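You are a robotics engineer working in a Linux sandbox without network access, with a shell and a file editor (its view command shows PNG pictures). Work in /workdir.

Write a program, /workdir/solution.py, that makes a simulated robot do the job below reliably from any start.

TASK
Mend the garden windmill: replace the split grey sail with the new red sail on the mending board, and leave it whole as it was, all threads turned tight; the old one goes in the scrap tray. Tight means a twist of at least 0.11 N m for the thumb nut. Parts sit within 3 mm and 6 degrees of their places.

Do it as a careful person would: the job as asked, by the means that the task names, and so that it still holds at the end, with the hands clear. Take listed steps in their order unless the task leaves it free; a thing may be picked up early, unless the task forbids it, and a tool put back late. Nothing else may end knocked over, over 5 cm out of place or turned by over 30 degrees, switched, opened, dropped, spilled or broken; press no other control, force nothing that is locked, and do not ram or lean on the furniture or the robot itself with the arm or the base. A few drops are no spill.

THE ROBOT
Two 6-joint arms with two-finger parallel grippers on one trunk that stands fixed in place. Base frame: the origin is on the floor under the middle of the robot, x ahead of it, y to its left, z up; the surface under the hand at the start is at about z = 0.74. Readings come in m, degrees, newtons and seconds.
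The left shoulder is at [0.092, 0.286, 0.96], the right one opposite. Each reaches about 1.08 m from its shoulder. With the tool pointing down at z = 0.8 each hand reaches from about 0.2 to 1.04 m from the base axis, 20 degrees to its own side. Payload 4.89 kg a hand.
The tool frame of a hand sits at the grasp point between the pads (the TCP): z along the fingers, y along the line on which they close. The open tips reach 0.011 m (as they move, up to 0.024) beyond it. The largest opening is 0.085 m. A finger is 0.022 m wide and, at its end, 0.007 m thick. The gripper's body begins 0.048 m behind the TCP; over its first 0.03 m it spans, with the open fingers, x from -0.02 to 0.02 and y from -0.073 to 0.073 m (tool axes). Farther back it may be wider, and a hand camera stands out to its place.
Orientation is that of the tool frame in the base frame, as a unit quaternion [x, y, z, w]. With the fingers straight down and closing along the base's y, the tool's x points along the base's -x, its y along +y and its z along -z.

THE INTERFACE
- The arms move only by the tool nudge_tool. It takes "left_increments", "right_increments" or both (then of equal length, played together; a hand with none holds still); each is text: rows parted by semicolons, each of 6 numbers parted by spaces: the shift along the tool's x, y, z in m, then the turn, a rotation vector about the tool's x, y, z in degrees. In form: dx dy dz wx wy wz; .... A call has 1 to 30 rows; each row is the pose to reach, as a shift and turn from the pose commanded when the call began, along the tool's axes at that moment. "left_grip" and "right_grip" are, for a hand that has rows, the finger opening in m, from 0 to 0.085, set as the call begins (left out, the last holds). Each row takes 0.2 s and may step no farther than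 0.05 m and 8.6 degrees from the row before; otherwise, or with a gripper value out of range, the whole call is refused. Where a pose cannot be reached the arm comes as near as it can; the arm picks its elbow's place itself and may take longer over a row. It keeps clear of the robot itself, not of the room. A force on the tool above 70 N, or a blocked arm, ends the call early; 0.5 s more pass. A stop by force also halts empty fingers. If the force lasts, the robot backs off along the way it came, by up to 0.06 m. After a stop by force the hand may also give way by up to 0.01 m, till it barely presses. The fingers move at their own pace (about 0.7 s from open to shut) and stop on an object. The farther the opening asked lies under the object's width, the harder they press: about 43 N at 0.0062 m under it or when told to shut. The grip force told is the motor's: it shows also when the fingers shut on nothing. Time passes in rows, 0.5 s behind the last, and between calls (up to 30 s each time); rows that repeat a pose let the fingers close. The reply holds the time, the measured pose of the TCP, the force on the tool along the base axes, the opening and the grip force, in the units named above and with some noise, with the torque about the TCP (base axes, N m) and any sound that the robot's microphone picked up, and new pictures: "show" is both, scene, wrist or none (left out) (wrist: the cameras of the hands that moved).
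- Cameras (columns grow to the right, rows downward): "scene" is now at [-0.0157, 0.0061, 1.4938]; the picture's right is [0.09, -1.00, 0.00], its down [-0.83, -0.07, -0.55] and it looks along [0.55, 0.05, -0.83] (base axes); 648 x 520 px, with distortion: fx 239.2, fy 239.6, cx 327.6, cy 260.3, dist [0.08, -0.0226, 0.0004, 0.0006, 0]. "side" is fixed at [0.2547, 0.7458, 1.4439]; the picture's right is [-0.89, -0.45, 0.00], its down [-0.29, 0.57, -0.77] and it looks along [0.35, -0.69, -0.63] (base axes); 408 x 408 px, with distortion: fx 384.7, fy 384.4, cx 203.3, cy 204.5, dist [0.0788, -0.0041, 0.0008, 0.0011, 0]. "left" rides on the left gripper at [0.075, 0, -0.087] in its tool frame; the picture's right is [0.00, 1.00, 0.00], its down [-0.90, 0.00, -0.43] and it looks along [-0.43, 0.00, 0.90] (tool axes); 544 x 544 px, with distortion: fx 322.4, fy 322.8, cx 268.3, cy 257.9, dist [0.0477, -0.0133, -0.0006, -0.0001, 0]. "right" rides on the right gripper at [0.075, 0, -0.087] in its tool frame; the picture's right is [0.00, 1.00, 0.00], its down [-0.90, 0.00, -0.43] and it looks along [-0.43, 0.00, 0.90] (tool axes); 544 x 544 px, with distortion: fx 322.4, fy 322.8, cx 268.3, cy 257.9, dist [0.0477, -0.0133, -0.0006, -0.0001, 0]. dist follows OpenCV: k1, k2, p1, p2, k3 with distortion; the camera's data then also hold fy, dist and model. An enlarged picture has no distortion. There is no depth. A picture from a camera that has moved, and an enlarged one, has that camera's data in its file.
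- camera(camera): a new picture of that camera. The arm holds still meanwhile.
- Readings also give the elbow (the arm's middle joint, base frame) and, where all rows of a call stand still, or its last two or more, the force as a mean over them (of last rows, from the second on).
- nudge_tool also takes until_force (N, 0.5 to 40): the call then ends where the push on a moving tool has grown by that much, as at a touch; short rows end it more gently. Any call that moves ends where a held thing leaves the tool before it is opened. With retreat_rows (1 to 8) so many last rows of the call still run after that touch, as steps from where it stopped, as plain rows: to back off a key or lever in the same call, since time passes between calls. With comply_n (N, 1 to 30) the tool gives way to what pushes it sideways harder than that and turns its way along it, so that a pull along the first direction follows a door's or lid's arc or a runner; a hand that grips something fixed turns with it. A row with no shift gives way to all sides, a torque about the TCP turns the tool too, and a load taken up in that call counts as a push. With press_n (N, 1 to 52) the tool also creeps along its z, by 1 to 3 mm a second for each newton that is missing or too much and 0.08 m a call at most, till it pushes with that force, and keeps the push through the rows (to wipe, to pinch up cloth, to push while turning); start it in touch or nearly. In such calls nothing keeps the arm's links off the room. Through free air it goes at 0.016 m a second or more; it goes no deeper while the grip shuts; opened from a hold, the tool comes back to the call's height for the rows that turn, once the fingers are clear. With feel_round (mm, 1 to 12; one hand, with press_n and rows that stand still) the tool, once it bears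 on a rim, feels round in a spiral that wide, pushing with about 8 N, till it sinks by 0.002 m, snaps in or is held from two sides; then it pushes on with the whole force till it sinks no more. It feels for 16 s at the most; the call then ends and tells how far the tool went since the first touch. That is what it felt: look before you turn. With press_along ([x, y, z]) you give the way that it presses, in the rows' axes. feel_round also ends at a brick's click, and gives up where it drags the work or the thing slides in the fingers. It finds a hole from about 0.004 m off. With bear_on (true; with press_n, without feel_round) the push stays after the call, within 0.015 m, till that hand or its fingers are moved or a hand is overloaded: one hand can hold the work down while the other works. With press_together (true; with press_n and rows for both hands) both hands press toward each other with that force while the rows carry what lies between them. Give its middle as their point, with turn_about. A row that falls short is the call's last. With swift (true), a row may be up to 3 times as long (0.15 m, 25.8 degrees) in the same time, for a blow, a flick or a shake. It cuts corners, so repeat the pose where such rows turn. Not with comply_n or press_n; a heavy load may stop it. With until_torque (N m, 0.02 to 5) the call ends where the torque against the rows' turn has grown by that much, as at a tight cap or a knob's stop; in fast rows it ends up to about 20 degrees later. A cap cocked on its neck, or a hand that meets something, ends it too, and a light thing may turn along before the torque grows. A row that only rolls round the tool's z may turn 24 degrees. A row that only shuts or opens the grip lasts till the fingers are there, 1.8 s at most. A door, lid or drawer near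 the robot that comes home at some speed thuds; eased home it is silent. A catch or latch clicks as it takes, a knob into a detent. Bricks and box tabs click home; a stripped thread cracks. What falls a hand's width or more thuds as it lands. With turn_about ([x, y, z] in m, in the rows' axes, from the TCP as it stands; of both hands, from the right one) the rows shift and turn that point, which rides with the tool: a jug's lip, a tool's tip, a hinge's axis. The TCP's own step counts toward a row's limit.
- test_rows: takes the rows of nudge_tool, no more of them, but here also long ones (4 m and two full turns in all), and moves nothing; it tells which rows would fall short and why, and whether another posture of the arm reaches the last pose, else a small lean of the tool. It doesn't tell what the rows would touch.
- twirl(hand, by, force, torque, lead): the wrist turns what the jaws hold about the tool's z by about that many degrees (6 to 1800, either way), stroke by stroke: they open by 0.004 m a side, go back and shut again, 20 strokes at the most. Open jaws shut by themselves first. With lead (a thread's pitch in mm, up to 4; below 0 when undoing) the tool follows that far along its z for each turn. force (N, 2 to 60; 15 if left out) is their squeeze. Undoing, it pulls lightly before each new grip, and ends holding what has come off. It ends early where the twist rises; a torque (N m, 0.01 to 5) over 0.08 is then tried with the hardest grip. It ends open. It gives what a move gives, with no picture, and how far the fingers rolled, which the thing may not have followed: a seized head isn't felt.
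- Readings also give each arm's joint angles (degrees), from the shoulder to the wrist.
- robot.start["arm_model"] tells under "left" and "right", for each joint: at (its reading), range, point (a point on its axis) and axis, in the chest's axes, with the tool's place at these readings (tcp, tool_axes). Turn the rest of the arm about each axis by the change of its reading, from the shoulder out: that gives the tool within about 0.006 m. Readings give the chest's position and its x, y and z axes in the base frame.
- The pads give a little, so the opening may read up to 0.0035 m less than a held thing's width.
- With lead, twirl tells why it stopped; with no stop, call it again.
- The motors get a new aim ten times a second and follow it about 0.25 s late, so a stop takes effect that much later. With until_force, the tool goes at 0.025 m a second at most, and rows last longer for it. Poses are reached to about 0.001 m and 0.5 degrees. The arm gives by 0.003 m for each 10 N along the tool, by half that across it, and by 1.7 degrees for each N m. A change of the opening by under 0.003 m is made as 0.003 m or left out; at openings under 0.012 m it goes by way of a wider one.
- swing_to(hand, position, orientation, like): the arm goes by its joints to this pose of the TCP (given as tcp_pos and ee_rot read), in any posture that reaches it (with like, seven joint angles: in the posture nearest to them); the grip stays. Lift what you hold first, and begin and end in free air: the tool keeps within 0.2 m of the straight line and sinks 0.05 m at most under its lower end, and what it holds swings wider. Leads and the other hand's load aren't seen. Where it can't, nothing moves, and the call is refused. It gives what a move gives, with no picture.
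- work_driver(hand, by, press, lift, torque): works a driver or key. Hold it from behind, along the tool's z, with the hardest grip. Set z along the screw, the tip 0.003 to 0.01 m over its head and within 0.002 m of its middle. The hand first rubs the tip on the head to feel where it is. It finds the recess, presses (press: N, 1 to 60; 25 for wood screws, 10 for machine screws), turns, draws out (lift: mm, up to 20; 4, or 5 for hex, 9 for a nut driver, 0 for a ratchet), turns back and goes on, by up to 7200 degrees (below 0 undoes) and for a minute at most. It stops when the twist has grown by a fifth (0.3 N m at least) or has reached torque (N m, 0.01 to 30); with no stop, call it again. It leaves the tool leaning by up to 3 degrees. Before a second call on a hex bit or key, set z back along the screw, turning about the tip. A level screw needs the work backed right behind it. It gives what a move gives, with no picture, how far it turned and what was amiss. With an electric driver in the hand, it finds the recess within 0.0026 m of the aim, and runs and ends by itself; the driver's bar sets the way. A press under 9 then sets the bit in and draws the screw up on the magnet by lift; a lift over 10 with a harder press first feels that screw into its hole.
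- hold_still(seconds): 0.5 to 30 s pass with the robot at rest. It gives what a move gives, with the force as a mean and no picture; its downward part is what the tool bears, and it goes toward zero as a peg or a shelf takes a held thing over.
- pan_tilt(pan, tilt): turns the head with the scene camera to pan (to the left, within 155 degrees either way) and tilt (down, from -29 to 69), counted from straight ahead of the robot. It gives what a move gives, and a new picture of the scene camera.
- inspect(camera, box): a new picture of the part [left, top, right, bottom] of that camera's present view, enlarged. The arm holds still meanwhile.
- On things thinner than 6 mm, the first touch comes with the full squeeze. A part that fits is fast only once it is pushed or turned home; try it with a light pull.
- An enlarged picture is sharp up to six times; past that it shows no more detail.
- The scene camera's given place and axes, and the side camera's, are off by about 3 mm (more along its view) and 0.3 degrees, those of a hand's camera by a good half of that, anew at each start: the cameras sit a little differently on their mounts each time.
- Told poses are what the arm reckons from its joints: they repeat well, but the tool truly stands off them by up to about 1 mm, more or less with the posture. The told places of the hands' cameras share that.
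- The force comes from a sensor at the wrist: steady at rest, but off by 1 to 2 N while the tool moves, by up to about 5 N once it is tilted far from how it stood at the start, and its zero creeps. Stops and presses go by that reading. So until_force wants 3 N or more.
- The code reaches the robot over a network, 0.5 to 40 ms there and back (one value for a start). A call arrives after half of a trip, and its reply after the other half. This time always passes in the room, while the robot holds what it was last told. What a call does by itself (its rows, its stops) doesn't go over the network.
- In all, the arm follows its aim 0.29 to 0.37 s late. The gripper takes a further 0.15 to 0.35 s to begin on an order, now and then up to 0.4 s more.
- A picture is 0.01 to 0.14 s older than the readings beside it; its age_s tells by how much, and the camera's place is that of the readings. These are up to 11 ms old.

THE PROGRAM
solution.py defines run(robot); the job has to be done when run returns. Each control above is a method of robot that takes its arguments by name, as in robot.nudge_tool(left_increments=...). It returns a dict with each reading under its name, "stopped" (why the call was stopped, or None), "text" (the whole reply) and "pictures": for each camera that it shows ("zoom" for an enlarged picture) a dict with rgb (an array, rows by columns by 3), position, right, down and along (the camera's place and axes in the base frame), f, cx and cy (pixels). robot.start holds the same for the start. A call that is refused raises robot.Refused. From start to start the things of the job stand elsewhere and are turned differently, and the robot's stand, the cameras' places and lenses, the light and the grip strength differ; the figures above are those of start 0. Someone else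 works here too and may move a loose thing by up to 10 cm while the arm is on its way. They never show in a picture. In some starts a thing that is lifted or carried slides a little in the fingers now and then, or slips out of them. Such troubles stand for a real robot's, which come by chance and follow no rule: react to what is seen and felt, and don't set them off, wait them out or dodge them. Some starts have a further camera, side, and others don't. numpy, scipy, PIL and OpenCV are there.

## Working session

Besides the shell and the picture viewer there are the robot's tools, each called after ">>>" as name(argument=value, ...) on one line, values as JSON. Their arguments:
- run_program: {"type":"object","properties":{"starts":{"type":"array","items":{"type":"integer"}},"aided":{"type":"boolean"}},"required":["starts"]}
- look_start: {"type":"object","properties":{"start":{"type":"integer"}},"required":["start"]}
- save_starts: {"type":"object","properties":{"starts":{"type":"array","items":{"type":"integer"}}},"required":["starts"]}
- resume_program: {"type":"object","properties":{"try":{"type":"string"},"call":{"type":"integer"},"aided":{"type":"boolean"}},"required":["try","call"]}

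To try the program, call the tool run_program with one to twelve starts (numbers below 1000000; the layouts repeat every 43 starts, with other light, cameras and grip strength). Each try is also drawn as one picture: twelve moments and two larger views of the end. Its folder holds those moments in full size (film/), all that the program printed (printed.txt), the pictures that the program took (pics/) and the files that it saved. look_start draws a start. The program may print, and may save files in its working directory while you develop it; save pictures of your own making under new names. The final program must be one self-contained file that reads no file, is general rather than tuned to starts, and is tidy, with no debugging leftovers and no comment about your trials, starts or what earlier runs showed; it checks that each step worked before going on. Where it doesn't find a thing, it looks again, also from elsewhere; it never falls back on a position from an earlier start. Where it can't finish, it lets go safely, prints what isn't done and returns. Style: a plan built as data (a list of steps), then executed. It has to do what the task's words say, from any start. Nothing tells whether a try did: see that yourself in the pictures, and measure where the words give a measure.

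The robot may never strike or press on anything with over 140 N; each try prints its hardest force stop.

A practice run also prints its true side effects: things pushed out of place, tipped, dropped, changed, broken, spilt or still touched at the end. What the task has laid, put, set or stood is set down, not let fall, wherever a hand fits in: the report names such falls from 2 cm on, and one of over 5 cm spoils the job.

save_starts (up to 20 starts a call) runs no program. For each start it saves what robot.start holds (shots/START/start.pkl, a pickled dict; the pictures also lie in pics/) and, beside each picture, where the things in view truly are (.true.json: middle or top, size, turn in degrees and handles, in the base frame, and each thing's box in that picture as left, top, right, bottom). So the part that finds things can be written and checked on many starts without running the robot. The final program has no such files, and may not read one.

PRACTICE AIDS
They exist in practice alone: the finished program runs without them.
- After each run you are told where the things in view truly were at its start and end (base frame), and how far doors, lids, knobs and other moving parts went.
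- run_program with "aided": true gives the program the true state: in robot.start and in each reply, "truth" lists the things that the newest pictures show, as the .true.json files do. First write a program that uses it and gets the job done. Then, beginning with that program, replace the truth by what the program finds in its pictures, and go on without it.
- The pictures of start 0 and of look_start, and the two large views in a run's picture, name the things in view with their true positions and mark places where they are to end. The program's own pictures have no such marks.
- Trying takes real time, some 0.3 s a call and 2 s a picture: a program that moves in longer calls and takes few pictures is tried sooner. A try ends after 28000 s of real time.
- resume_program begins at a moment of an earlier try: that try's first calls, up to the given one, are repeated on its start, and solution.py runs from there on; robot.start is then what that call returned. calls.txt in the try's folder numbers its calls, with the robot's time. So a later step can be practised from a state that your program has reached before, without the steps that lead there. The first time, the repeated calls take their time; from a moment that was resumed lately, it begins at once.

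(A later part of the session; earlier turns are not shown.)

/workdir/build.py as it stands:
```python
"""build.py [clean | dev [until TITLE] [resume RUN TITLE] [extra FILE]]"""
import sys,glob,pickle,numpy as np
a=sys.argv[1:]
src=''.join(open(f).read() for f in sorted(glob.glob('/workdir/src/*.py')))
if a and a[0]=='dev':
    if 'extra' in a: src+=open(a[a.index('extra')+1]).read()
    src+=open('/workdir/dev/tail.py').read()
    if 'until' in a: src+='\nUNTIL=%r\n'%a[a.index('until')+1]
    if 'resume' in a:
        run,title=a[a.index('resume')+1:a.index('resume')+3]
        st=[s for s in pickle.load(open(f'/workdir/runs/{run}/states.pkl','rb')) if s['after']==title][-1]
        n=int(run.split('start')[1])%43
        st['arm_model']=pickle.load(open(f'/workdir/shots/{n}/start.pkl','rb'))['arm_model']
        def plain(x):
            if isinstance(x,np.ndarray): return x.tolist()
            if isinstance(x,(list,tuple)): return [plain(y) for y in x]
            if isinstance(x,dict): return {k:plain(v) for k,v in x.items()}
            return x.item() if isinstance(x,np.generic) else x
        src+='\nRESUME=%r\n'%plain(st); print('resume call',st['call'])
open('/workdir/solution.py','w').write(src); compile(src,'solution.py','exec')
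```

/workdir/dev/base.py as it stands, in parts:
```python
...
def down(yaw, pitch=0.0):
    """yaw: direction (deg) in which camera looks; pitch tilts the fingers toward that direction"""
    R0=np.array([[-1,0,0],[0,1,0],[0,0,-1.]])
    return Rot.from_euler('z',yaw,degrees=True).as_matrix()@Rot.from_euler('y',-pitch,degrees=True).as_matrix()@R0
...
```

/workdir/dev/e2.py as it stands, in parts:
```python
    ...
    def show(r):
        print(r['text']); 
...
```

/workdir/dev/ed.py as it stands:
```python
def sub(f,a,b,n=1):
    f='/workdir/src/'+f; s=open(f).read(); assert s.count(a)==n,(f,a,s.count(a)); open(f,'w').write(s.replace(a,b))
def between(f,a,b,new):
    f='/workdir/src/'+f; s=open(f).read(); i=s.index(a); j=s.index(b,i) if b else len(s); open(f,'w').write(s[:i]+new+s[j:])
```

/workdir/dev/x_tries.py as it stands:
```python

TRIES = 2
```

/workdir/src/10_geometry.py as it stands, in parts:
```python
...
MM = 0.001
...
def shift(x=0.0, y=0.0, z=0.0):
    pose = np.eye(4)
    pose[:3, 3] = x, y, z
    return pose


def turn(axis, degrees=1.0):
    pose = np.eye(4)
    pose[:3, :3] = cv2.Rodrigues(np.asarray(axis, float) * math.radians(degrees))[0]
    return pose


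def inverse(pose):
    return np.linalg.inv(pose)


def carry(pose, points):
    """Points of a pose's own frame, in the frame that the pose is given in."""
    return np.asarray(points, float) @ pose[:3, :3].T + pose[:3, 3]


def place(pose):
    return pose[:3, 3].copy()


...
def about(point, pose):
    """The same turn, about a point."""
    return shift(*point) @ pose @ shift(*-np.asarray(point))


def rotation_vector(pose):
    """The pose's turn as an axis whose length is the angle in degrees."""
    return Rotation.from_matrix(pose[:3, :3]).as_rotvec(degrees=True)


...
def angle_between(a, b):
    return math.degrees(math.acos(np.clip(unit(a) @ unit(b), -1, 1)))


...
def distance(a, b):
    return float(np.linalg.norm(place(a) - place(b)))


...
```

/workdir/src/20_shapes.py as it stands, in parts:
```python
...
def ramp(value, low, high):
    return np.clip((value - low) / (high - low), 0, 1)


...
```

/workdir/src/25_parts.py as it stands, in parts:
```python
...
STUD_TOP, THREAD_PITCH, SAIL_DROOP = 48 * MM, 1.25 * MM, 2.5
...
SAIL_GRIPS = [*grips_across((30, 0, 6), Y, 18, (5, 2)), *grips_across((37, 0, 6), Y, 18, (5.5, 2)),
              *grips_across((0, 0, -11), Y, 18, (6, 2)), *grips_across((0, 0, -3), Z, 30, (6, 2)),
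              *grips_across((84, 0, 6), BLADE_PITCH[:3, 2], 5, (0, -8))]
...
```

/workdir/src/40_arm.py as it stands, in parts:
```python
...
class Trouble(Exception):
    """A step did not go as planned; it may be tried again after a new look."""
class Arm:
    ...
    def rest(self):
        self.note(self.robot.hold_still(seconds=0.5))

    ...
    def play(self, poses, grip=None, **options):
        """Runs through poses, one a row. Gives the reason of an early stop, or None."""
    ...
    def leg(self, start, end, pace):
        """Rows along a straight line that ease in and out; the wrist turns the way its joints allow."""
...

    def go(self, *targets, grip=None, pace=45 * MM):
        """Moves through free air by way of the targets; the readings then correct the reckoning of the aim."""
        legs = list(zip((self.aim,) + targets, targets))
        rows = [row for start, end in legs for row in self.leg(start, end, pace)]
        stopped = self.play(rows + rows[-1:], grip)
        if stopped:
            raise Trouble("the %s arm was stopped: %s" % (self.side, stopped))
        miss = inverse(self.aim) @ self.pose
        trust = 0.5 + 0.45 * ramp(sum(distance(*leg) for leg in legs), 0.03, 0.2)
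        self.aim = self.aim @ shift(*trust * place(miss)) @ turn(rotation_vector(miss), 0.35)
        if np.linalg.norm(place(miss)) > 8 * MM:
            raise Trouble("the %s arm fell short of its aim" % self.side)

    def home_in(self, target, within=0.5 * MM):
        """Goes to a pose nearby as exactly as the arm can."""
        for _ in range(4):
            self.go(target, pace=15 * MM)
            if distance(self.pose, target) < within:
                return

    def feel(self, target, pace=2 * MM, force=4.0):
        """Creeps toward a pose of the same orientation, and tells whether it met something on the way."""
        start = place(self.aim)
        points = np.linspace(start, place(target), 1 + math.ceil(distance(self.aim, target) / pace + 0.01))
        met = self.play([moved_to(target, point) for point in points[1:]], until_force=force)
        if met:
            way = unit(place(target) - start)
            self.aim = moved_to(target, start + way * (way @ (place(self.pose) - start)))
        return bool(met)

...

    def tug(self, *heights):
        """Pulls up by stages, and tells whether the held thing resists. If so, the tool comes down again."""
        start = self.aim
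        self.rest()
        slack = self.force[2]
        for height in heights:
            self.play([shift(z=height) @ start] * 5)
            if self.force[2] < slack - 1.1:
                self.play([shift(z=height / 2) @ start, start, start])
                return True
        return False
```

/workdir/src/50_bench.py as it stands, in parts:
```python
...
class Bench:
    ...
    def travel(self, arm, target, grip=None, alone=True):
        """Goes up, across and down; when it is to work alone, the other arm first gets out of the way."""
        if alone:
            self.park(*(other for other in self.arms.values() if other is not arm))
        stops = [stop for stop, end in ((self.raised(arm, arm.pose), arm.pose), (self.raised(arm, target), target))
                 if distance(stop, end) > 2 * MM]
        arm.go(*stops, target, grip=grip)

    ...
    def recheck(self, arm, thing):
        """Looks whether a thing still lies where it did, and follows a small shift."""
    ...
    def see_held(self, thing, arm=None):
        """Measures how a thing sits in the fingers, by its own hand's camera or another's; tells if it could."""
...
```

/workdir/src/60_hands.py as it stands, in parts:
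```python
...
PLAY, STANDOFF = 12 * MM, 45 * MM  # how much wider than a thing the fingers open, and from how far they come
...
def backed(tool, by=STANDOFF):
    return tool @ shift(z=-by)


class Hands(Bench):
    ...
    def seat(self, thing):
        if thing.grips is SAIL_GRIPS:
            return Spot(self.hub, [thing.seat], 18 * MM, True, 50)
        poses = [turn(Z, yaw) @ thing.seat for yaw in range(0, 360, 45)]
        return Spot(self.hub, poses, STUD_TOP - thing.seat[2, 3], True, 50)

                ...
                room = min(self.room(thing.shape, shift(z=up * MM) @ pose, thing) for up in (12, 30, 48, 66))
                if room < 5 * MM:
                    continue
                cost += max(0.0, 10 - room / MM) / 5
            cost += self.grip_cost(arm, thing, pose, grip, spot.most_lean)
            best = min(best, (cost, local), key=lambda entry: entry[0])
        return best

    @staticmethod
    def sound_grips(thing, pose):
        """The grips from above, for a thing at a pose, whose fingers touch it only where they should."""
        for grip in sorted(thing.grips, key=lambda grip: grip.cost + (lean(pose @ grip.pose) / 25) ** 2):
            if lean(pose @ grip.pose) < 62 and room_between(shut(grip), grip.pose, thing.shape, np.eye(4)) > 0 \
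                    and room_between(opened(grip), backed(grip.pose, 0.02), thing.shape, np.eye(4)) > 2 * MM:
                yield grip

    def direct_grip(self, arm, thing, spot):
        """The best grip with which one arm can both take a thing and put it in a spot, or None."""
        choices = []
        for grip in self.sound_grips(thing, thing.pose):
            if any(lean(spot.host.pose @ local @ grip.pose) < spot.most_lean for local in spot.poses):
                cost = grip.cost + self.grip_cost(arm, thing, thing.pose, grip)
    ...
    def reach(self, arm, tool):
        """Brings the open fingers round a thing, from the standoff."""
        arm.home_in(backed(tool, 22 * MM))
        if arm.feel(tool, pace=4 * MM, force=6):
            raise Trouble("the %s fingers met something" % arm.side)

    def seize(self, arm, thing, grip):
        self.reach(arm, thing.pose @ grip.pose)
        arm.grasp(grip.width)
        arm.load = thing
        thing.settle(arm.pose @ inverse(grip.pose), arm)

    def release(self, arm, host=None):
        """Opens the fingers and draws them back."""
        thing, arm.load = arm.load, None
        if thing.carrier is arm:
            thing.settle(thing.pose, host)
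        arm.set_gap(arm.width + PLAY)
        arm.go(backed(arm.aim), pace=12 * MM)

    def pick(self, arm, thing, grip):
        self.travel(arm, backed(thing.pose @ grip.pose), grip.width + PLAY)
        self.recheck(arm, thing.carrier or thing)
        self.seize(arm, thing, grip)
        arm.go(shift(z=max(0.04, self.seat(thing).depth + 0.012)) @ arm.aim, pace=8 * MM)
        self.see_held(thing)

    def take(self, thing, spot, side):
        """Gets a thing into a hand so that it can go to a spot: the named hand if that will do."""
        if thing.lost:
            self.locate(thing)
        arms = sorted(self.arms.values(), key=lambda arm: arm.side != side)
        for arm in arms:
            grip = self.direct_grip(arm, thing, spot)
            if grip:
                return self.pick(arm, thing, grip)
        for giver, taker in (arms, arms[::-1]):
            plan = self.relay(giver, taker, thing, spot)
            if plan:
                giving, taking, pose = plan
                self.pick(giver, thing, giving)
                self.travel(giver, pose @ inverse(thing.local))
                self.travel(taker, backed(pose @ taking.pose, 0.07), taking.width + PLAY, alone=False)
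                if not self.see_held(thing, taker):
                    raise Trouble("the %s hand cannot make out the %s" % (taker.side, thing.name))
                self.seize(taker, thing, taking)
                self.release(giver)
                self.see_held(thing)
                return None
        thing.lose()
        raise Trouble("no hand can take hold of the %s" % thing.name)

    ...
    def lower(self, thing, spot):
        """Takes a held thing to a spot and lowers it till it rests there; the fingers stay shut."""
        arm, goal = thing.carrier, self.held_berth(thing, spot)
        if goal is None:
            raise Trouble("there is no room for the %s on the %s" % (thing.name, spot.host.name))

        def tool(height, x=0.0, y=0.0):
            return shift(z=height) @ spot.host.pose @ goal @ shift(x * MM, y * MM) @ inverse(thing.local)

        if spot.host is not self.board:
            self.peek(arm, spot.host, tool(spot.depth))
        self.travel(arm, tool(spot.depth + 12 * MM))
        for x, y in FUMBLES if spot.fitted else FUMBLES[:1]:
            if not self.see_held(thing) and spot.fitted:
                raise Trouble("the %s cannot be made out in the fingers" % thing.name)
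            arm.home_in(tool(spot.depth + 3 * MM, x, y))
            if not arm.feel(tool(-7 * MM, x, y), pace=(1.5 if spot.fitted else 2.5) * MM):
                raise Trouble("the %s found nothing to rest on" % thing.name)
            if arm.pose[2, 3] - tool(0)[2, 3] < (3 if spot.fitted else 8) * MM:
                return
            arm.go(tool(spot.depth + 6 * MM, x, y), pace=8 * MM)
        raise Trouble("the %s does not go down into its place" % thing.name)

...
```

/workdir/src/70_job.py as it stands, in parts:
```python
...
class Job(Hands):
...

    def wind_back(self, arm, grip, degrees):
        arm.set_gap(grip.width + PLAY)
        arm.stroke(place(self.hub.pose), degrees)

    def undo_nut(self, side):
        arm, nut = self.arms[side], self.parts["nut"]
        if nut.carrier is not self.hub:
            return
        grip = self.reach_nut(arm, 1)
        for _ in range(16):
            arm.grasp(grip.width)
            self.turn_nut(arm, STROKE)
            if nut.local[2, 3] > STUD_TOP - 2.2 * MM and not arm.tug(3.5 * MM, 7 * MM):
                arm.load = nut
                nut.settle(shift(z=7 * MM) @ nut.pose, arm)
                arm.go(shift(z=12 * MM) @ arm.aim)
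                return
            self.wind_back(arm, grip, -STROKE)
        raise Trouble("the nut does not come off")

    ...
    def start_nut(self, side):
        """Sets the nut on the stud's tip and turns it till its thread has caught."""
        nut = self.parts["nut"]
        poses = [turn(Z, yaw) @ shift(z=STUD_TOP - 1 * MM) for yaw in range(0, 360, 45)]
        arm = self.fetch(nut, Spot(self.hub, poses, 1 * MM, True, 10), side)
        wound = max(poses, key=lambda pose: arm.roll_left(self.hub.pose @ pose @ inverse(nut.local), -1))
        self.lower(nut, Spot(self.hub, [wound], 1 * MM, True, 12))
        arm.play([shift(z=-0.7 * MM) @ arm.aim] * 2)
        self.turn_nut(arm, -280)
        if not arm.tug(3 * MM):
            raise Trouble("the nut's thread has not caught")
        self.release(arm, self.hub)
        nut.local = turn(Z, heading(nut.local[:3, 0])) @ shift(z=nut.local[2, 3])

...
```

```bash
cd /workdir && python3 - <<'EOF'
exec(open('/workdir/dev/ed.py').read())
between('40_arm.py','    def go(self','    def feel(','''    def trim(self, trust):
        """Corrects the reckoning of the commanded pose by a share of what the readings show."""
        miss = inverse(self.aim) @ self.pose
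        self.aim = self.aim @ shift(*trust * place(miss)) @ turn(rotation_vector(miss), min(trust, 0.35))

    def go(self, *targets, grip=None, pace=45 * MM, trust=0.5):
        """Moves through free air by way of the targets."""
        legs = list(zip((self.aim,) + targets, targets))
        rows = [row for start, end in legs for row in self.leg(start, end, pace)]
        stopped = self.play(rows + rows[-1:], grip)
        if stopped:
            raise Trouble("the %s arm was stopped: %s" % (self.side, stopped))
        self.trim(max(trust, 0.9 * ramp(sum(distance(*leg) for leg in legs), 0.05, 0.2)))
        if distance(self.pose, targets[-1]) > 8 * MM:
            raise Trouble("the %s arm fell short of its aim" % self.side)

''')
between('40_arm.py','    def tug(',None,'''    def tug(self, *stages):
        """Pulls through poses, and tells whether the held thing resists. If so, the tool goes back."""
        start, slack = self.aim, self.force[2]
        for pose in stages:
            self.play([pose] * 5)
            if self.force[2] < slack - 1.1:
                self.play([stages[0]] * 2 + [start] * 2)
                return True
        return False
''')
sub('60_hands.py','arm.home_in(backed(tool, 22 * MM))','arm.go(backed(tool, 22 * MM), pace=15 * MM)')
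between('60_hands.py','    def pick(','    def take(','''    def loosen(self, arm, thing):
        """Begins to lift a gripped thing; what it sits on must stay down.

        A sail that droops in a socket is wedged there, so it is levelled first.
        """
        pose, start = thing.pose, arm.aim
        socketed = thing.grips is SAIL_GRIPS and angle_between(pose[:3, 2], Z) < 5.5
        for more in (0.7, 2.0, -0.5):
            tilt = (SAIL_DROOP + more) * socketed
            level = about(carry(pose, -9 * MM * Z), turn(pose[:3, 1], -tilt)) @ start
            arm.play([level] * 2)
            if not arm.tug(*(shift(z=up * MM) @ level for up in (4, 10)), slack=arm.slack):
                return
        arm.play([start] * 2)
        self.release(arm, self.hub if distance(pose, self.hub.pose) < 0.06 else None)
        raise Trouble("the %s does not come free" % thing.name)

    def pick(self, arm, thing, grip):
        self.travel(arm, backed(thing.pose @ grip.pose), grip.width + PLAY)
        self.recheck(arm, thing.carrier or thing)
        self.seize(arm, thing, grip)
        clear = max(0.04, self.seat(thing).depth + 0.012) + arm.aim[2, 3]
        self.loosen(arm, thing)
        arm.go(shift(z=clear - arm.aim[2, 3]) @ arm.aim, pace=8 * MM)
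        self.see_held(thing)

''')
sub('60_hands.py','''            arm.play([level] * 2)
            if not arm.tug(*(shift(z=up * MM) @ level for up in (4, 10)), slack=arm.slack):
                return
        arm.play([start] * 2)
''','''            if not arm.tug(*(shift(z=up * MM) @ level for up in (0, 4, 10))):
                return
''')
sub('60_hands.py','''            arm.home_in(tool(spot.depth + 3 * MM, x, y))
''','''            arm.go(tool(spot.depth + 3 * MM, x, y), pace=8 * MM, trust=0)
''')
sub('60_hands.py','''            arm.go(tool(spot.depth + 6 * MM, x, y), pace=8 * MM)
''','''            arm.trim(1.0)
            arm.go(tool(spot.depth + 12 * MM, x, y), pace=8 * MM, trust=0)
''')
sub('70_job.py','''            if nut.local[2, 3] > STUD_TOP - 2.2 * MM and not arm.tug(3.5 * MM, 7 * MM):
''','''            if nut.local[2, 3] > STUD_TOP - 2.2 * MM and not self.nut_holds(arm, 3.5, 7):
''')
sub('70_job.py','if not arm.tug(3 * MM):','if not self.nut_holds(arm, 3):')
sub('70_job.py','    def wind_back(','''    @staticmethod
    def nut_holds(arm, *pulls):
        arm.rest()
        return arm.tug(*(shift(z=pull * MM) @ arm.aim for pull in pulls))

    def wind_back(''')
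EOF
python3 build.py dev extra dev/x_tries.py resume 012_start0 "set the yellow disc aside"
```

```text
resume call 114
```

>>> resume_program(try="runs/012_start0", call=114, aided=true)

```text
start 0: the program ran to its end; ended at 696 s after 297 calls; force stops 0; side effects: none; picture: runs/014_start0/film.png
truly, at the start (base frame, m): windmill hub middle [0.51, 0.17, 0.8], turned -45.0 degrees; white sail middle [0.56, 0.119, 0.81], turned -45.0 degrees; red sail middle [0.56, 0.22, 0.81], turned 45.0 degrees; white sail middle [0.46, 0.22, 0.81], turned 135.0 degrees; red sail middle [0.37, -0.146, 0.756], turned -151.0 degrees; yellow face disc middle [0.51, 0.17, 0.831], turned -90.0 degrees; green spacer bead middle [0.51, 0.17, 0.844], turned -90.0 degrees; thumb nut middle [0.51, 0.17, 0.86], turned -90.0 degrees; split grey sail middle [0.46, 0.119, 0.81], turned -135.0 degrees; scrap tray inside top [0.582, 0.004, 0.756], turned -134.0 degrees; scrap tray middle [0.582, 0.004, 0.766], turned -134.0 degrees; windmill stake middle [0.51, 0.315, 0.806], turned -90.0 degrees; windmill leaflet middle [0.873, 0.243, 0.873], turned -88.0 degrees; mending board middle [0.52, 0.17, 0.758], turned -90.0 degrees; purple t-shirt middle [0.465, -0.376, 0.766], its own corners (two of the hem, then the upper outer ends) [[0.377, -0.329, 0.742], [0.493, -0.447, 0.742], [0.512, -0.425, 0.756], [0.443, -0.302, 0.741]], the middle of its top edge [0.572, -0.441, 0.748], 20% lying open
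truly, at the end (base frame, m): windmill hub middle [0.511, 0.169, 0.8], turned -45.0 degrees; white sail middle [0.561, 0.119, 0.811], turned -45.0 degrees; red sail middle [0.561, 0.22, 0.81], turned 45.0 degrees; white sail middle [0.46, 0.22, 0.811], turned 135.0 degrees; red sail middle [0.461, 0.119, 0.811], turned -135.0 degrees; yellow face disc middle [0.511, 0.169, 0.831], turned -127.0 degrees; green spacer bead middle [0.511, 0.169, 0.844], turned -130.0 degrees; thumb nut middle [0.51, 0.169, 0.86], turned 134.0 degrees; split grey sail middle [0.584, 0.002, 0.765], turned -135.0 degrees; scrap tray inside top [0.582, 0.004, 0.756], turned -134.0 degrees; purple t-shirt middle [0.465, -0.376, 0.766], its own corners (two of the hem, then the upper outer ends) [[0.377, -0.329, 0.742], [0.493, -0.447, 0.742], [0.512, -0.425, 0.756], [0.443, -0.302, 0.741]], the middle of its top edge [0.572, -0.441, 0.748], 20% lying open; yellow duster middle [0.453, -0.665, 0.757], its own corners [[0.47, -0.667, 0.741], [0.431, -0.768, 0.747], [0.474, -0.717, 0.782], [0.493, -0.559, 0.741]], 29% lying open; windmill stake middle [0.511, 0.314, 0.806], turned -90.0 degrees; folded purple t-shirt middle [0.761, -0.383, 0.771], turned -89.0 degrees; folded purple t-shirt middle [0.759, -0.391, 0.75], turned -91.0 degrees
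turn the thumb nut tight: the nut does not get tight
The windmill is mended.
```

```bash
cd /workdir && grep -v -E "TEXT|<- recognise" runs/014_start0/log.txt | sed 's/STOP stopped in row \([0-9]*\).*/STOP \1/' | cut -c1-175 | sed -n '1,150p'
```

```text
    SET split grey sail <- __init__ [70.72  0.   -1.54] [0.  2.5 0. ] err  d  
    SET thumb nut <- __init__ [ 0.   0.  47.6] [0. 0. 0.] err  d  
    SET green bead <- __init__ [ 0.  0. 32.] [0. 0. 0.] err  d  
    SET yellow disc <- __init__ [ 0.  0. 19.] [0. 0. 0.] err  d  
STEP put the split sail in the scrap tray call 117 clock 0.0 real 3
  #118 t224 nudge l r11  p [ 470.6  550.7 1080.1] f [ 0.9 -1.2 -0.5] mz -0.03 g 66.2 j6 -35.8  
  #120 t229 nudge r r15 {'grip': 0.085} p [529.9  25.1 952.8] f [-0.1  1.   0.2] mz 0.0 g 85.1 j6 52.3  
  #122 t233 nudge r r18 {'grip': 0.085} p [591.8 -55.3 951.7] f [-0.6  1.1  0.7] mz 0.0 g 85.1 j6 -76.5  
    SET scrap tray <- confirm [583.52   4.09 764.54] [45.9  0.  -0. ] err [ 1.52  0.09 -1.46] d  
  #124 t239 nudge r r11 {'grip': 0.03} p [474.9 131.7 882.7] f [-0.5  0.7  1. ] mz 0.0 g 29.6 j6 -4.1  
     agree 0.93 [125] <- recheck
    SET windmill <- recheck [509.55 169.78 798.79] [-134.5    0.    -0. ] err [-0.45 -0.22 -1.21] d [-0.2  -0.15 -0.  ] 
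  #126 t240 nudge r r3  p [474.4 131.4 858.8] f [-0.6  1.2  0.5] mz 0.01 g 29.6 j6 -3.6  
  #127 t242 nudge r r6 {'until_force': 6} p [475.6 132.7 837.4] f [-0.3  0.5  0.4] mz 0.0 g 29.6 j6 -3.4  
  #128 t244 nudge r r3 {'grip': 0.0115} p [475.6 132.7 837.5] f [-0.59  0.64  0.68] mz 0.02 g 18.1 j6 -3.5  
    SET split grey sail <- seize [460.06 119.49 809.64] [-134.6    2.4    0.1] err [-0.94  1.49 -0.36] d [0.12 0.11 0.33] inhand [-30.    -0.    25.39] [ -0.   0. 180.]
  #129 t246 nudge r r5  p [477.1 134.3 838.8] f [-0.93  0.86  0.47] mz 0.01 g 18.1 j6 -3.4  
  #130 t248 nudge r r5  p [477.1 134.1 842.6] f [-0.5   1.01  0.62] mz 0.0 g 18.1 j6 -3.4  
  #131 t249 nudge r r5  p [476.9 134.1 848.7] f [-0.5   0.95 -0.01] mz 0.01 g 18.1 j6 -3.4  
  #132 t251 nudge r r7  p [476.9 134.3 877.1] f [-0.2  0.7  0. ] mz 0.0 g 18.1 j6 -3.4  
     agree 0.86 [133] <- see_held
    SET split grey sail <- see_held [460.9  118.42 848.58] [-134.3    1.    -1.5] err [-0.1  -0.58 -2.42] d [ 0.37 -1.59 -0.33] inhand [-29.13  -1.38  25.73] [   2.5    2.3 -1
  #134 t254 nudge r r8  p [557.2 113.4 993.9] f [-0.9  0.7 -0.2] mz -0.02 g 18.1 j6 -8.7  
     agree 0.98 [135] <- recheck
    SET scrap tray <- recheck [583.07   4.19 764.54] [46.1  0.  -0. ] err [ 1.07  0.19 -1.46] d [-0.44  0.1  -0.  ] 
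  #136 t256 nudge r r8  p [596.3  18.2 837.9] f [-0.4  1.2  0.7] mz -0.01 g 18.1 j6 -17.8  
     agree 0.76 [137] <- see_held
     agree 0.76 [137] <- see_held
     agree 0.74 [137] <- see_held
     agree 0.72 [137] <- see_held
     agree 0.51 [137] <- see_held
     agree 0.43 [137] <- see_held
     agree 0.76 [137] <- see_held
     agree 0.74 [137] <- see_held
     agree 0.73 [137] <- see_held
     agree 0.68 [137] <- see_held
     agree 0.49 [137] <- see_held
    SET split grey sail <- see_held [583.31   4.19 807.55] [-133.7    7.2   -0.4] err [ 0.31  0.19 -2.45] d [0.34 0.41 0.64] inhand [-29.72  -1.35  25.15] [   3.1    2.8 -179.
  #138 t258 nudge r r3  p [596.4  18.1 828.8] f [-0.6  0.6  0.3] mz 0.0 g 18.1 j6 -17.7  
  #139 t261 nudge r r16 {'until_force': 4.0} p [596.8  18.  798.1] f [-0.8  0.1  1.4] mz 0.0 g 18.1 j6 -17.7 STOP 15
    SET split grey sail <- release [583.81   3.69 767.92] [-133.7    6.8    0.1] err [ 0.81 -0.31 -2.08] d [0. 0. 0.] 
  #140 t263 nudge r r3 {'grip': 0.03} p [596.8  18.  798.2] f [-0.59  0.28  0.62] mz 0.0 g 29.6 j6 -17.7  
  #141 t265 nudge r r7  p [592.3  16.4 842.8] f [-0.3  0.7 -0.2] mz -0.02 g 29.6 j6 -17.7  
  #142 t266 nudge r r4 {'grip': 0.085} p [592.3  16.5 922.7] f [-0.5  0.8 -0.6] mz -0.02 g 85.1 j6 -17.7  
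     agree 0.97 [143] <- recheck
    SET scrap tray <- recheck [583.65   4.24 764.54] [45.9  0.  -0. ] err [ 1.65  0.24 -1.46] d [ 0.57  0.05 -0.  ] 
    SET split grey sail <- discard [582.93  -0.58 777.87] [-135.2   21.    -1.4] err [-1.07 -2.58 12.87] d [-2.07 -7.38 22.4 ] 
     agree 0.82 [144] <- discard
STEP fit the new sail call 144 clock 266.3 real 63
  #145 t270 nudge r r15  p [ 470.9 -481.3 1082. ] f [-0.3  0.7  0.2] mz -0.01 g 85.1 j6 -27.6  
  #147 t282 nudge r r14 {'grip': 0.085} p [ 352.  -136.3  865.6] f [-0.8  0.4  0.8] mz 0.02 g 85.1 j6 42.7  
  #149 t287 nudge r r21 {'grip': 0.085} p [ 369.5 -158.7  865.9] f [-1.   0.6  1.2] mz 0.02 g 85.1 j6 -81.8  
    SET new red sail <- confirm [ 370.09 -146.06  754.71] [-150.4   18.2  -10.7] err [ 0.09 -0.06 -1.29] d  
  #151 t294 nudge r r15 {'grip': 0.03} p [ 390.4 -150.6  831.9] f [-0.4  0.9  0. ] mz 0.0 g 30.3 j6 -18.0  
     agree 0.99 [152] <- recheck
    SET new red sail <- recheck [ 370.28 -146.19  754.71] [-150.3   18.2  -10.7] err [ 0.28 -0.19 -1.29] d [ 0.17 -0.09  0.  ] 
  #153 t295 nudge r r3  p [ 390.4 -147.2  809.8] f [-0.5  0.9  0.3] mz 0.01 g 30.3 j6 -17.5  
  #154 t297 nudge r r6 {'until_force': 6} p [ 389.1 -142.7  787.6] f [-1.1  0.9  0.4] mz 0.0 g 30.3 j6 -16.8  
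  #155 t299 nudge r r3 {'grip': 0.0115} p [ 389.2 -142.7  787.7] f [-0.56  0.91  0.58] mz 0.01 g 18.1 j6 -17.3  
    SET new red sail <- seize [ 370.34 -146.11  754.67] [-150.1   18.2  -10.6] err [-0.66  1.89 -1.33] d [-0.03  0.22 -0.02] inhand [-30.53  -0.    17.42] [-23.5   0.  178.5]
  #156 t301 nudge r r5  p [ 389.2 -142.7  787.7] f [-0.34  0.74  0.58] mz 0.01 g 18.1 j6 -17.3  
  #157 t302 nudge r r5  p [ 388.9 -142.6  791.6] f [-0.65  0.51 -0.16] mz -0.04 g 18.1 j6 -17.3  
  #158 t304 nudge r r5  p [ 388.9 -142.7  797.1] f [-0.59  0.73 -0.52] mz -0.03 g 18.1 j6 -17.3  
  #159 t306 nudge r r7  p [ 389.5 -142.7  827.5] f [-0.6  0.4 -0.4] mz -0.03 g 18.1 j6 -17.4  
     agree 0.86 [160] <- see_held
    SET new red sail <- see_held [ 371.26 -148.14  794.85] [-149.9   18.3  -10.5] err [-0.74 -0.14 -1.15] d [ 0.47 -1.86  0.51] inhand [-29.96  -1.7   16.57] [  23.6   -0.2 -1
  #161 t310 nudge r r17  p [602.3 161.5 923.8] f [-0.3  0.9  1.3] mz 0.05 g 18.1 j6 -7.0  
     agree 0.73 [162] <- recheck
    SET windmill <- recheck [509.92 169.5  798.79] [-134.2    0.    -0. ] err [-0.08  0.5  -1.21] d [ 0.38 -0.28  0.  ] 
  #163 t313 nudge r r8  p [479.7 138.2 866.6] f [0.5 1.4 1.9] mz 0.05 g 18.1 j6 -3.3  
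     agree 0.90 [164] <- see_held
    SET new red sail <- see_held [460.91 118.83 840.64] [-134.2   -0.1    0. ] err [-0.09 -0.17 -1.36] d [-0.01 -0.25 -0.71] inhand [-29.96  -1.87  17.3 ] [  23.4   -0.4 -178.
  #165 t314 nudge r r3  p [479.7 137.8 857.8] f [0.7 1.4 2.1] mz 0.04 g 18.1 j6 -3.3  
  #166 t318 nudge r r19 {'until_force': 4.0} p [480.  137.9 837. ] f [0.  1.4 3.2] mz 0.06 g 18.1 j6 -3.3 STOP 16
    SET new red sail <- release [461.21 118.53 811.04] [-134.2   -0.1    0. ] err [ 0.21 -0.47 -0.96] d [0. 0. 0.] 
  #167 t319 nudge r r3 {'grip': 0.03} p [480.  137.9 837. ] f [-0.01  1.54  2.09] mz 0.06 g 29.6 j6 -3.3  
  #168 t321 nudge r r7  p [487.9 145.4 880.3] f [0.6 1.1 1.5] mz 0.02 g 29.6 j6 -3.3  
     agree 0.84 [169] <- recheck
    SET windmill <- recheck [509.7  169.68 798.79] [-134.    0.    0.] err [-0.3  -0.32 -1.21] d [-0.22  0.18 -0.  ] 
    SET new red sail <- mount [460.36 118.31 809.88] [-134.2    2.8   -0.3] err [ 0.36 -0.69 -0.12] d [-0.9  -0.24  1.48] 
     agree 0.99 [170] <- mount
    SET new red sail <- mount [460.55 118.84 809.25] [-134.     2.5    0. ] err [ 0.55 -0.16 -0.75] d [ 0.11  0.62 -0.89] 
STEP put the yellow disc back call 170 clock 321.4 real 133
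  #171 t327 nudge r r19  p [ 470.5 -481.1 1082.8] f [-0.6  0.4  0.4] mz 0.01 g 29.6 j6 -27.2  
  #172 t330 nudge l r11 {'grip': 0.066} p [599.1 417.8 819.1] f [1.  0.5 0.5] mz -0.01 g 66.2 j6 29.6  
     agree 1.00 [173] <- recheck
    SET yellow disc <- recheck [600.13 418.78 756.93] [-179.2    0.2   -0.2] err [ 0.13 -0.22 -1.07] d [0.4  0.26 0.  ] 
  #174 t331 nudge l r3  p [599.7 418.5 795.7] f [0.7 0.  1.1] mz 0.0 g 66.2 j6 31.2  
  #175 t333 nudge l r6 {'until_force': 6} p [600.3 418.6 774.1] f [ 0.2 -0.2  0.4] mz 0.0 g 66.2 j6 31.8  
  #176 t335 nudge l r3 {'grip': 0.0475} p [600.3 418.6 773.9] f [ 0.1  -0.31  0.63] mz 0.0 g 53.6 j6 31.8  
    SET yellow disc <- seize [600.42 418.76 757.07] [-179.1    0.4   -0.5] err [ 0.42  0.76 -0.93] d [0.31 0.01 0.14] inhand [-0.   -0.   22.83] [ -0.  -0. 135.]
  #177 t336 nudge l r5  p [600.3 418.6 773.9] f [ 0.14 -0.3   0.62] mz 0.0 g 53.6 j6 31.8  
  #178 t338 nudge l r5  p [600.4 418.7 777.8] f [ 0.62 -0.22  0.37] mz -0.03 g 53.6 j6 31.8  
  #179 t340 nudge l r5  p [600.1 418.4 783.8] f [0.2  0.01 0.03] mz -0.02 g 53.6 j6 31.8  
  #180 t342 nudge l r8  p [600.2 418.4 820.6] f [ 0.5 -0.5 -0.2] mz -0.02 g 53.6 j6 31.9  
     agree 0.85 [181] <- see_held
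    SET yellow disc <- see_held [600.07 418.47 803.82] [-179.3   -0.3   -0.3] err [ 0.07  0.47 -1.18] d [-0.32 -0.12  0.05] inhand [ 0.3   0.15 22.77] [  0.9   0.  134.8]
  #182 t345 nudge l r11  p [602.  164.6 904.2] f [ 0.6 -0.7 -0.6] mz -0.02 g 53.6 j6 58.8  
     agree 0.75 [183] <- recheck
    SET windmill <- recheck [510.25 169.46 798.79] [-134.4    0.     0. ] err [ 0.25 -0.54 -1.21] d [ 0.55 -0.22  0.  ] 
  #184 t347 nudge l r7  p [510.3 169.6 893. ] f [0.9 0.8 0. ] mz -0.01 g 53.6 j6 60.2  
     agree 0.84 [185] <- see_held
    SET yellow disc <- see_held [510.85 169.86 875.89] [179.8   0.5  -0. ] err [ 0.85 -0.14 -1.11] d [ 0.62  0.26 -0.33] inhand [-0.31 -0.11 23.12] [  0.4   0.2 133.9]
  #186 t348 nudge l r3  p [509.8 169.7 884.8] f [ 0.6 -0.3  1.1] mz -0.01 g 53.6 j6 60.6  
  #187 t352 nudge l r30 {'until_force': 4.0} p [510.1 169.3 870.9] f [ 0.9 -0.9  0.3] mz 0.0 g 53.6 j6 60.7 STOP 12
  #188 t353 nudge l r6  p [509.2 169.3 893.8] f [ 1.1  0.  -0.6] mz -0.02 g 53.6 j6 60.7  
     agree 0.82 [189] <- see_held
    SET yellow disc <- see_held [509.31 169.34 876.77] [178.7  -0.    0. ] err [ 0.31  0.34 -1.23] d [-0.3  -0.21  0.08] inhand [ 0.05 -0.04 23.03] [  0.5   0.2 132.3]
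  #190 t355 nudge l r3  p [509.3 169.2 884.8] f [ 0.8  0.1 -0.1] mz 0.0 g 53.6 j6 62.3  
  #191 t358 nudge l r30 {'until_force': 4.0} p [509.9 169.2 870.9] f [ 0.2 -0.6  1.9] mz 0.0 g 53.6 j6 62.3 STOP 12
  #192 t359 nudge l r6  p [510.  169.  893.4] f [ 0.6  0.  -0.1] mz -0.02 g 53.6 j6 62.8  
     agree 0.82 [193] <- see_held
    SET yellow disc <- see_held [510.06 169.32 876.4 ] [-179.7    0.     0.1] err [ 0.06  0.32 -1.6 ] d [-0.07  0.22  0.03] inhand [-0.07  0.15 23.  ] [  0.6   0.4 131.8]
  #194 t361 nudge l r3  p [508.9 169.1 884.8] f [0.1 0.2 0.7] mz -0.01 g 53.6 j6 63.3  
  #195 t364 nudge l r30 {'until_force': 4.0} p [509.7 169.1 870.9] f [-0.2 -0.7  0.8] mz -0.01 g 53.6 j6 63.3 STOP 12
  #196 t365 nudge l r6  p [509.4 169.1 893.4] f [ 0.8 -0.5 -0.6] mz -0.02 g 53.6 j6 63.3  
     agree 0.82 [197] <- see_held
    SET yellow disc <- see_held [509.69 169.4  876.09] [-178.8   -0.     0.1] err [ 0.69  0.4  -1.91] d [ 0.25  0.04 -0.31] inhand [-0.26 -0.01 23.31] [  0.5   0.2 132.1]
  #198 t367 nudge l r3  p [510.5 169.2 885.2] f [ 1.  -0.1  0.2] mz 0.01 g 53.6 j6 62.8  
  #199 t370 nudge l r30 {'until_force': 4.0} p [510.5 169.4 871. ] f [ 0.6 -1.   0. ] mz 0.0 g 53.6 j6 62.7 STOP 12
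  #200 t371 nudge l r6  p [510.5 169.4 893.4] f [ 0.5 -0.5 -0.8] mz -0.01 g 53.6 j6 62.7  
     agree 0.83 [201] <- see_held
    SET yellow disc <- see_held [510.57 169.6  876.28] [-179.8   -0.1    0.1] err [ 0.57  0.6  -1.72] d [-0.23 -0.1   0.2 ] inhand [-0.04  0.09 23.12] [  0.5   0.2 131.7]
  #202 t373 nudge l r3  p [510.4 168.1 884.7] f [0.3 0.3 0.6] mz 0.0 g 53.6 j6 62.9  
  #203 t374 nudge l r30 {'until_force': 4.0} p [510.4 168.7 881. ] f [-0.1 -0.4 -0.2] mz 0.0 g 53.6 j6 62.8 STOP 6
  #204 t376 nudge l r3  p [509.7 168.7 894.1] f [ 0.3 -0.3 -0.5] mz -0.01 g 53.6 j6 63.4  
     agree 0.83 [205] <- see_held
    SET yellow disc <- see_held [509.76 168.88 876.96] [-179.1   -0.1    0.1] err [-0.24  0.88 -1.04] d [ 0.   -0.06 -0.02] inhand [ 0.    0.05 23.14] [  0.5   0.3 131.9]
  #206 t377 nudge l r3  p [509.5 169.8 885.1] f [ 0.1 -0.6  0.7] mz 0.01 g 53.6 j6 63.2  
  #207 t383 nudge l r30 {'until_force': 4.0} p [510.1 169.8 845.7] f [ 1.1 -0.5  2.7] mz 0.0 g 53.6 j6 63.2 STOP 30
    SET yellow disc <- release [510.16 169.98 828.56] [-179.1   -0.1    0.1] err [ 0.16 -0.02 -1.44] d [0. 0. 0.] 
  #208 t385 nudge l r3 {'grip': 0.066} p [510.1 169.8 845.7] f [ 1.08 -0.4   1.74] mz 0.01 g 65.5 j6 63.2  
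  #209 t387 nudge l r7  p [509.5 169.5 890.6] f [ 0.6 -0.8  0. ] mz -0.01 g 65.5 j6 63.3  
     agree 0.84 [210] <- recheck
    SET windmill <- recheck [510.31 169.27 798.79] [-134.2    0.     0. ] err [ 0.31  0.27 -1.21] d [ 0.05 -0.18  0.  ] 
    SET yellow disc <- mount [509.94 169.78 829.6 ] [-178.3    0.4   -0.2] err [-0.06 -0.22 -1.4 ] d [-0.17 -0.17  1.03] 
     agree 1.00 [211] <- mount
    SET yellow disc <- mount [510.31 169.27 829.79] [-134.2    0.     0. ] err [ 0.31 -0.73 -1.21] d [ 0.32 -0.52  0.19] 
STEP put the green bead back call 211 clock 387.1 real 209
  #212 t391 nudge l r11 {'grip': 0.034} p [424.5 350.5 823.8] f [ 0.   0.1 -0.5] mz -0.01 g 33.7 j6 33.3  
     agree 1.00 [213] <- recheck
    SET green bead <- recheck [425.59 351.14 758.03] [-179.4    0.4   -0.1] err [-0.41  0.14 -0.97] d [-0.05  0.16  0.  ] 
  #214 t393 nudge l r3  p [425.8 350.5 799.6] f [ 0.7 -0.8  0.4] mz 0.01 g 33.7 j6 35.5  
  #215 t394 nudge l r6 {'until_force': 6} p [426.1 351.2 778.5] f [ 0.8 -1.1  0.6] mz 0.0 g 33.7 j6 35.4  
  #216 t396 nudge l r3 {'grip': 0.0155} p [426.2 351.2 778.4] f [ 0.3  -1.13  2.19] mz 0.01 g 21.5 j6 35.4  
    SET green bead <- seize [426.4  351.24 758.16] [-179.2    0.6   -0.1] err [ 0.4   0.24 -0.84] d [0.84 0.1  0.14] inhand [ 0.    0.   27.24] [ -0.  -0. 135.]
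  #217 t398 nudge l r5  p [426.2 351.2 778.4] f [ 0.14 -1.13  3.34] mz 0.01 g 21.5 j6 35.4  
  #218 t399 nudge l r5  p [426.  351.1 782. ] f [ 0.86 -0.96  0.35] mz -0.01 g 21.5 j6 35.4  
  #219 t401 nudge l r4  p [426.3 351.3 778.5] f [ 0.63 -1.1   0.35] mz -0.01 g 21.5 j6 35.4  
  #220 t402 nudge l r5  p [426.3 351.3 778.5] f [ 0.58 -1.18  0.41] mz -0.01 g 21.5 j6 35.4  
```

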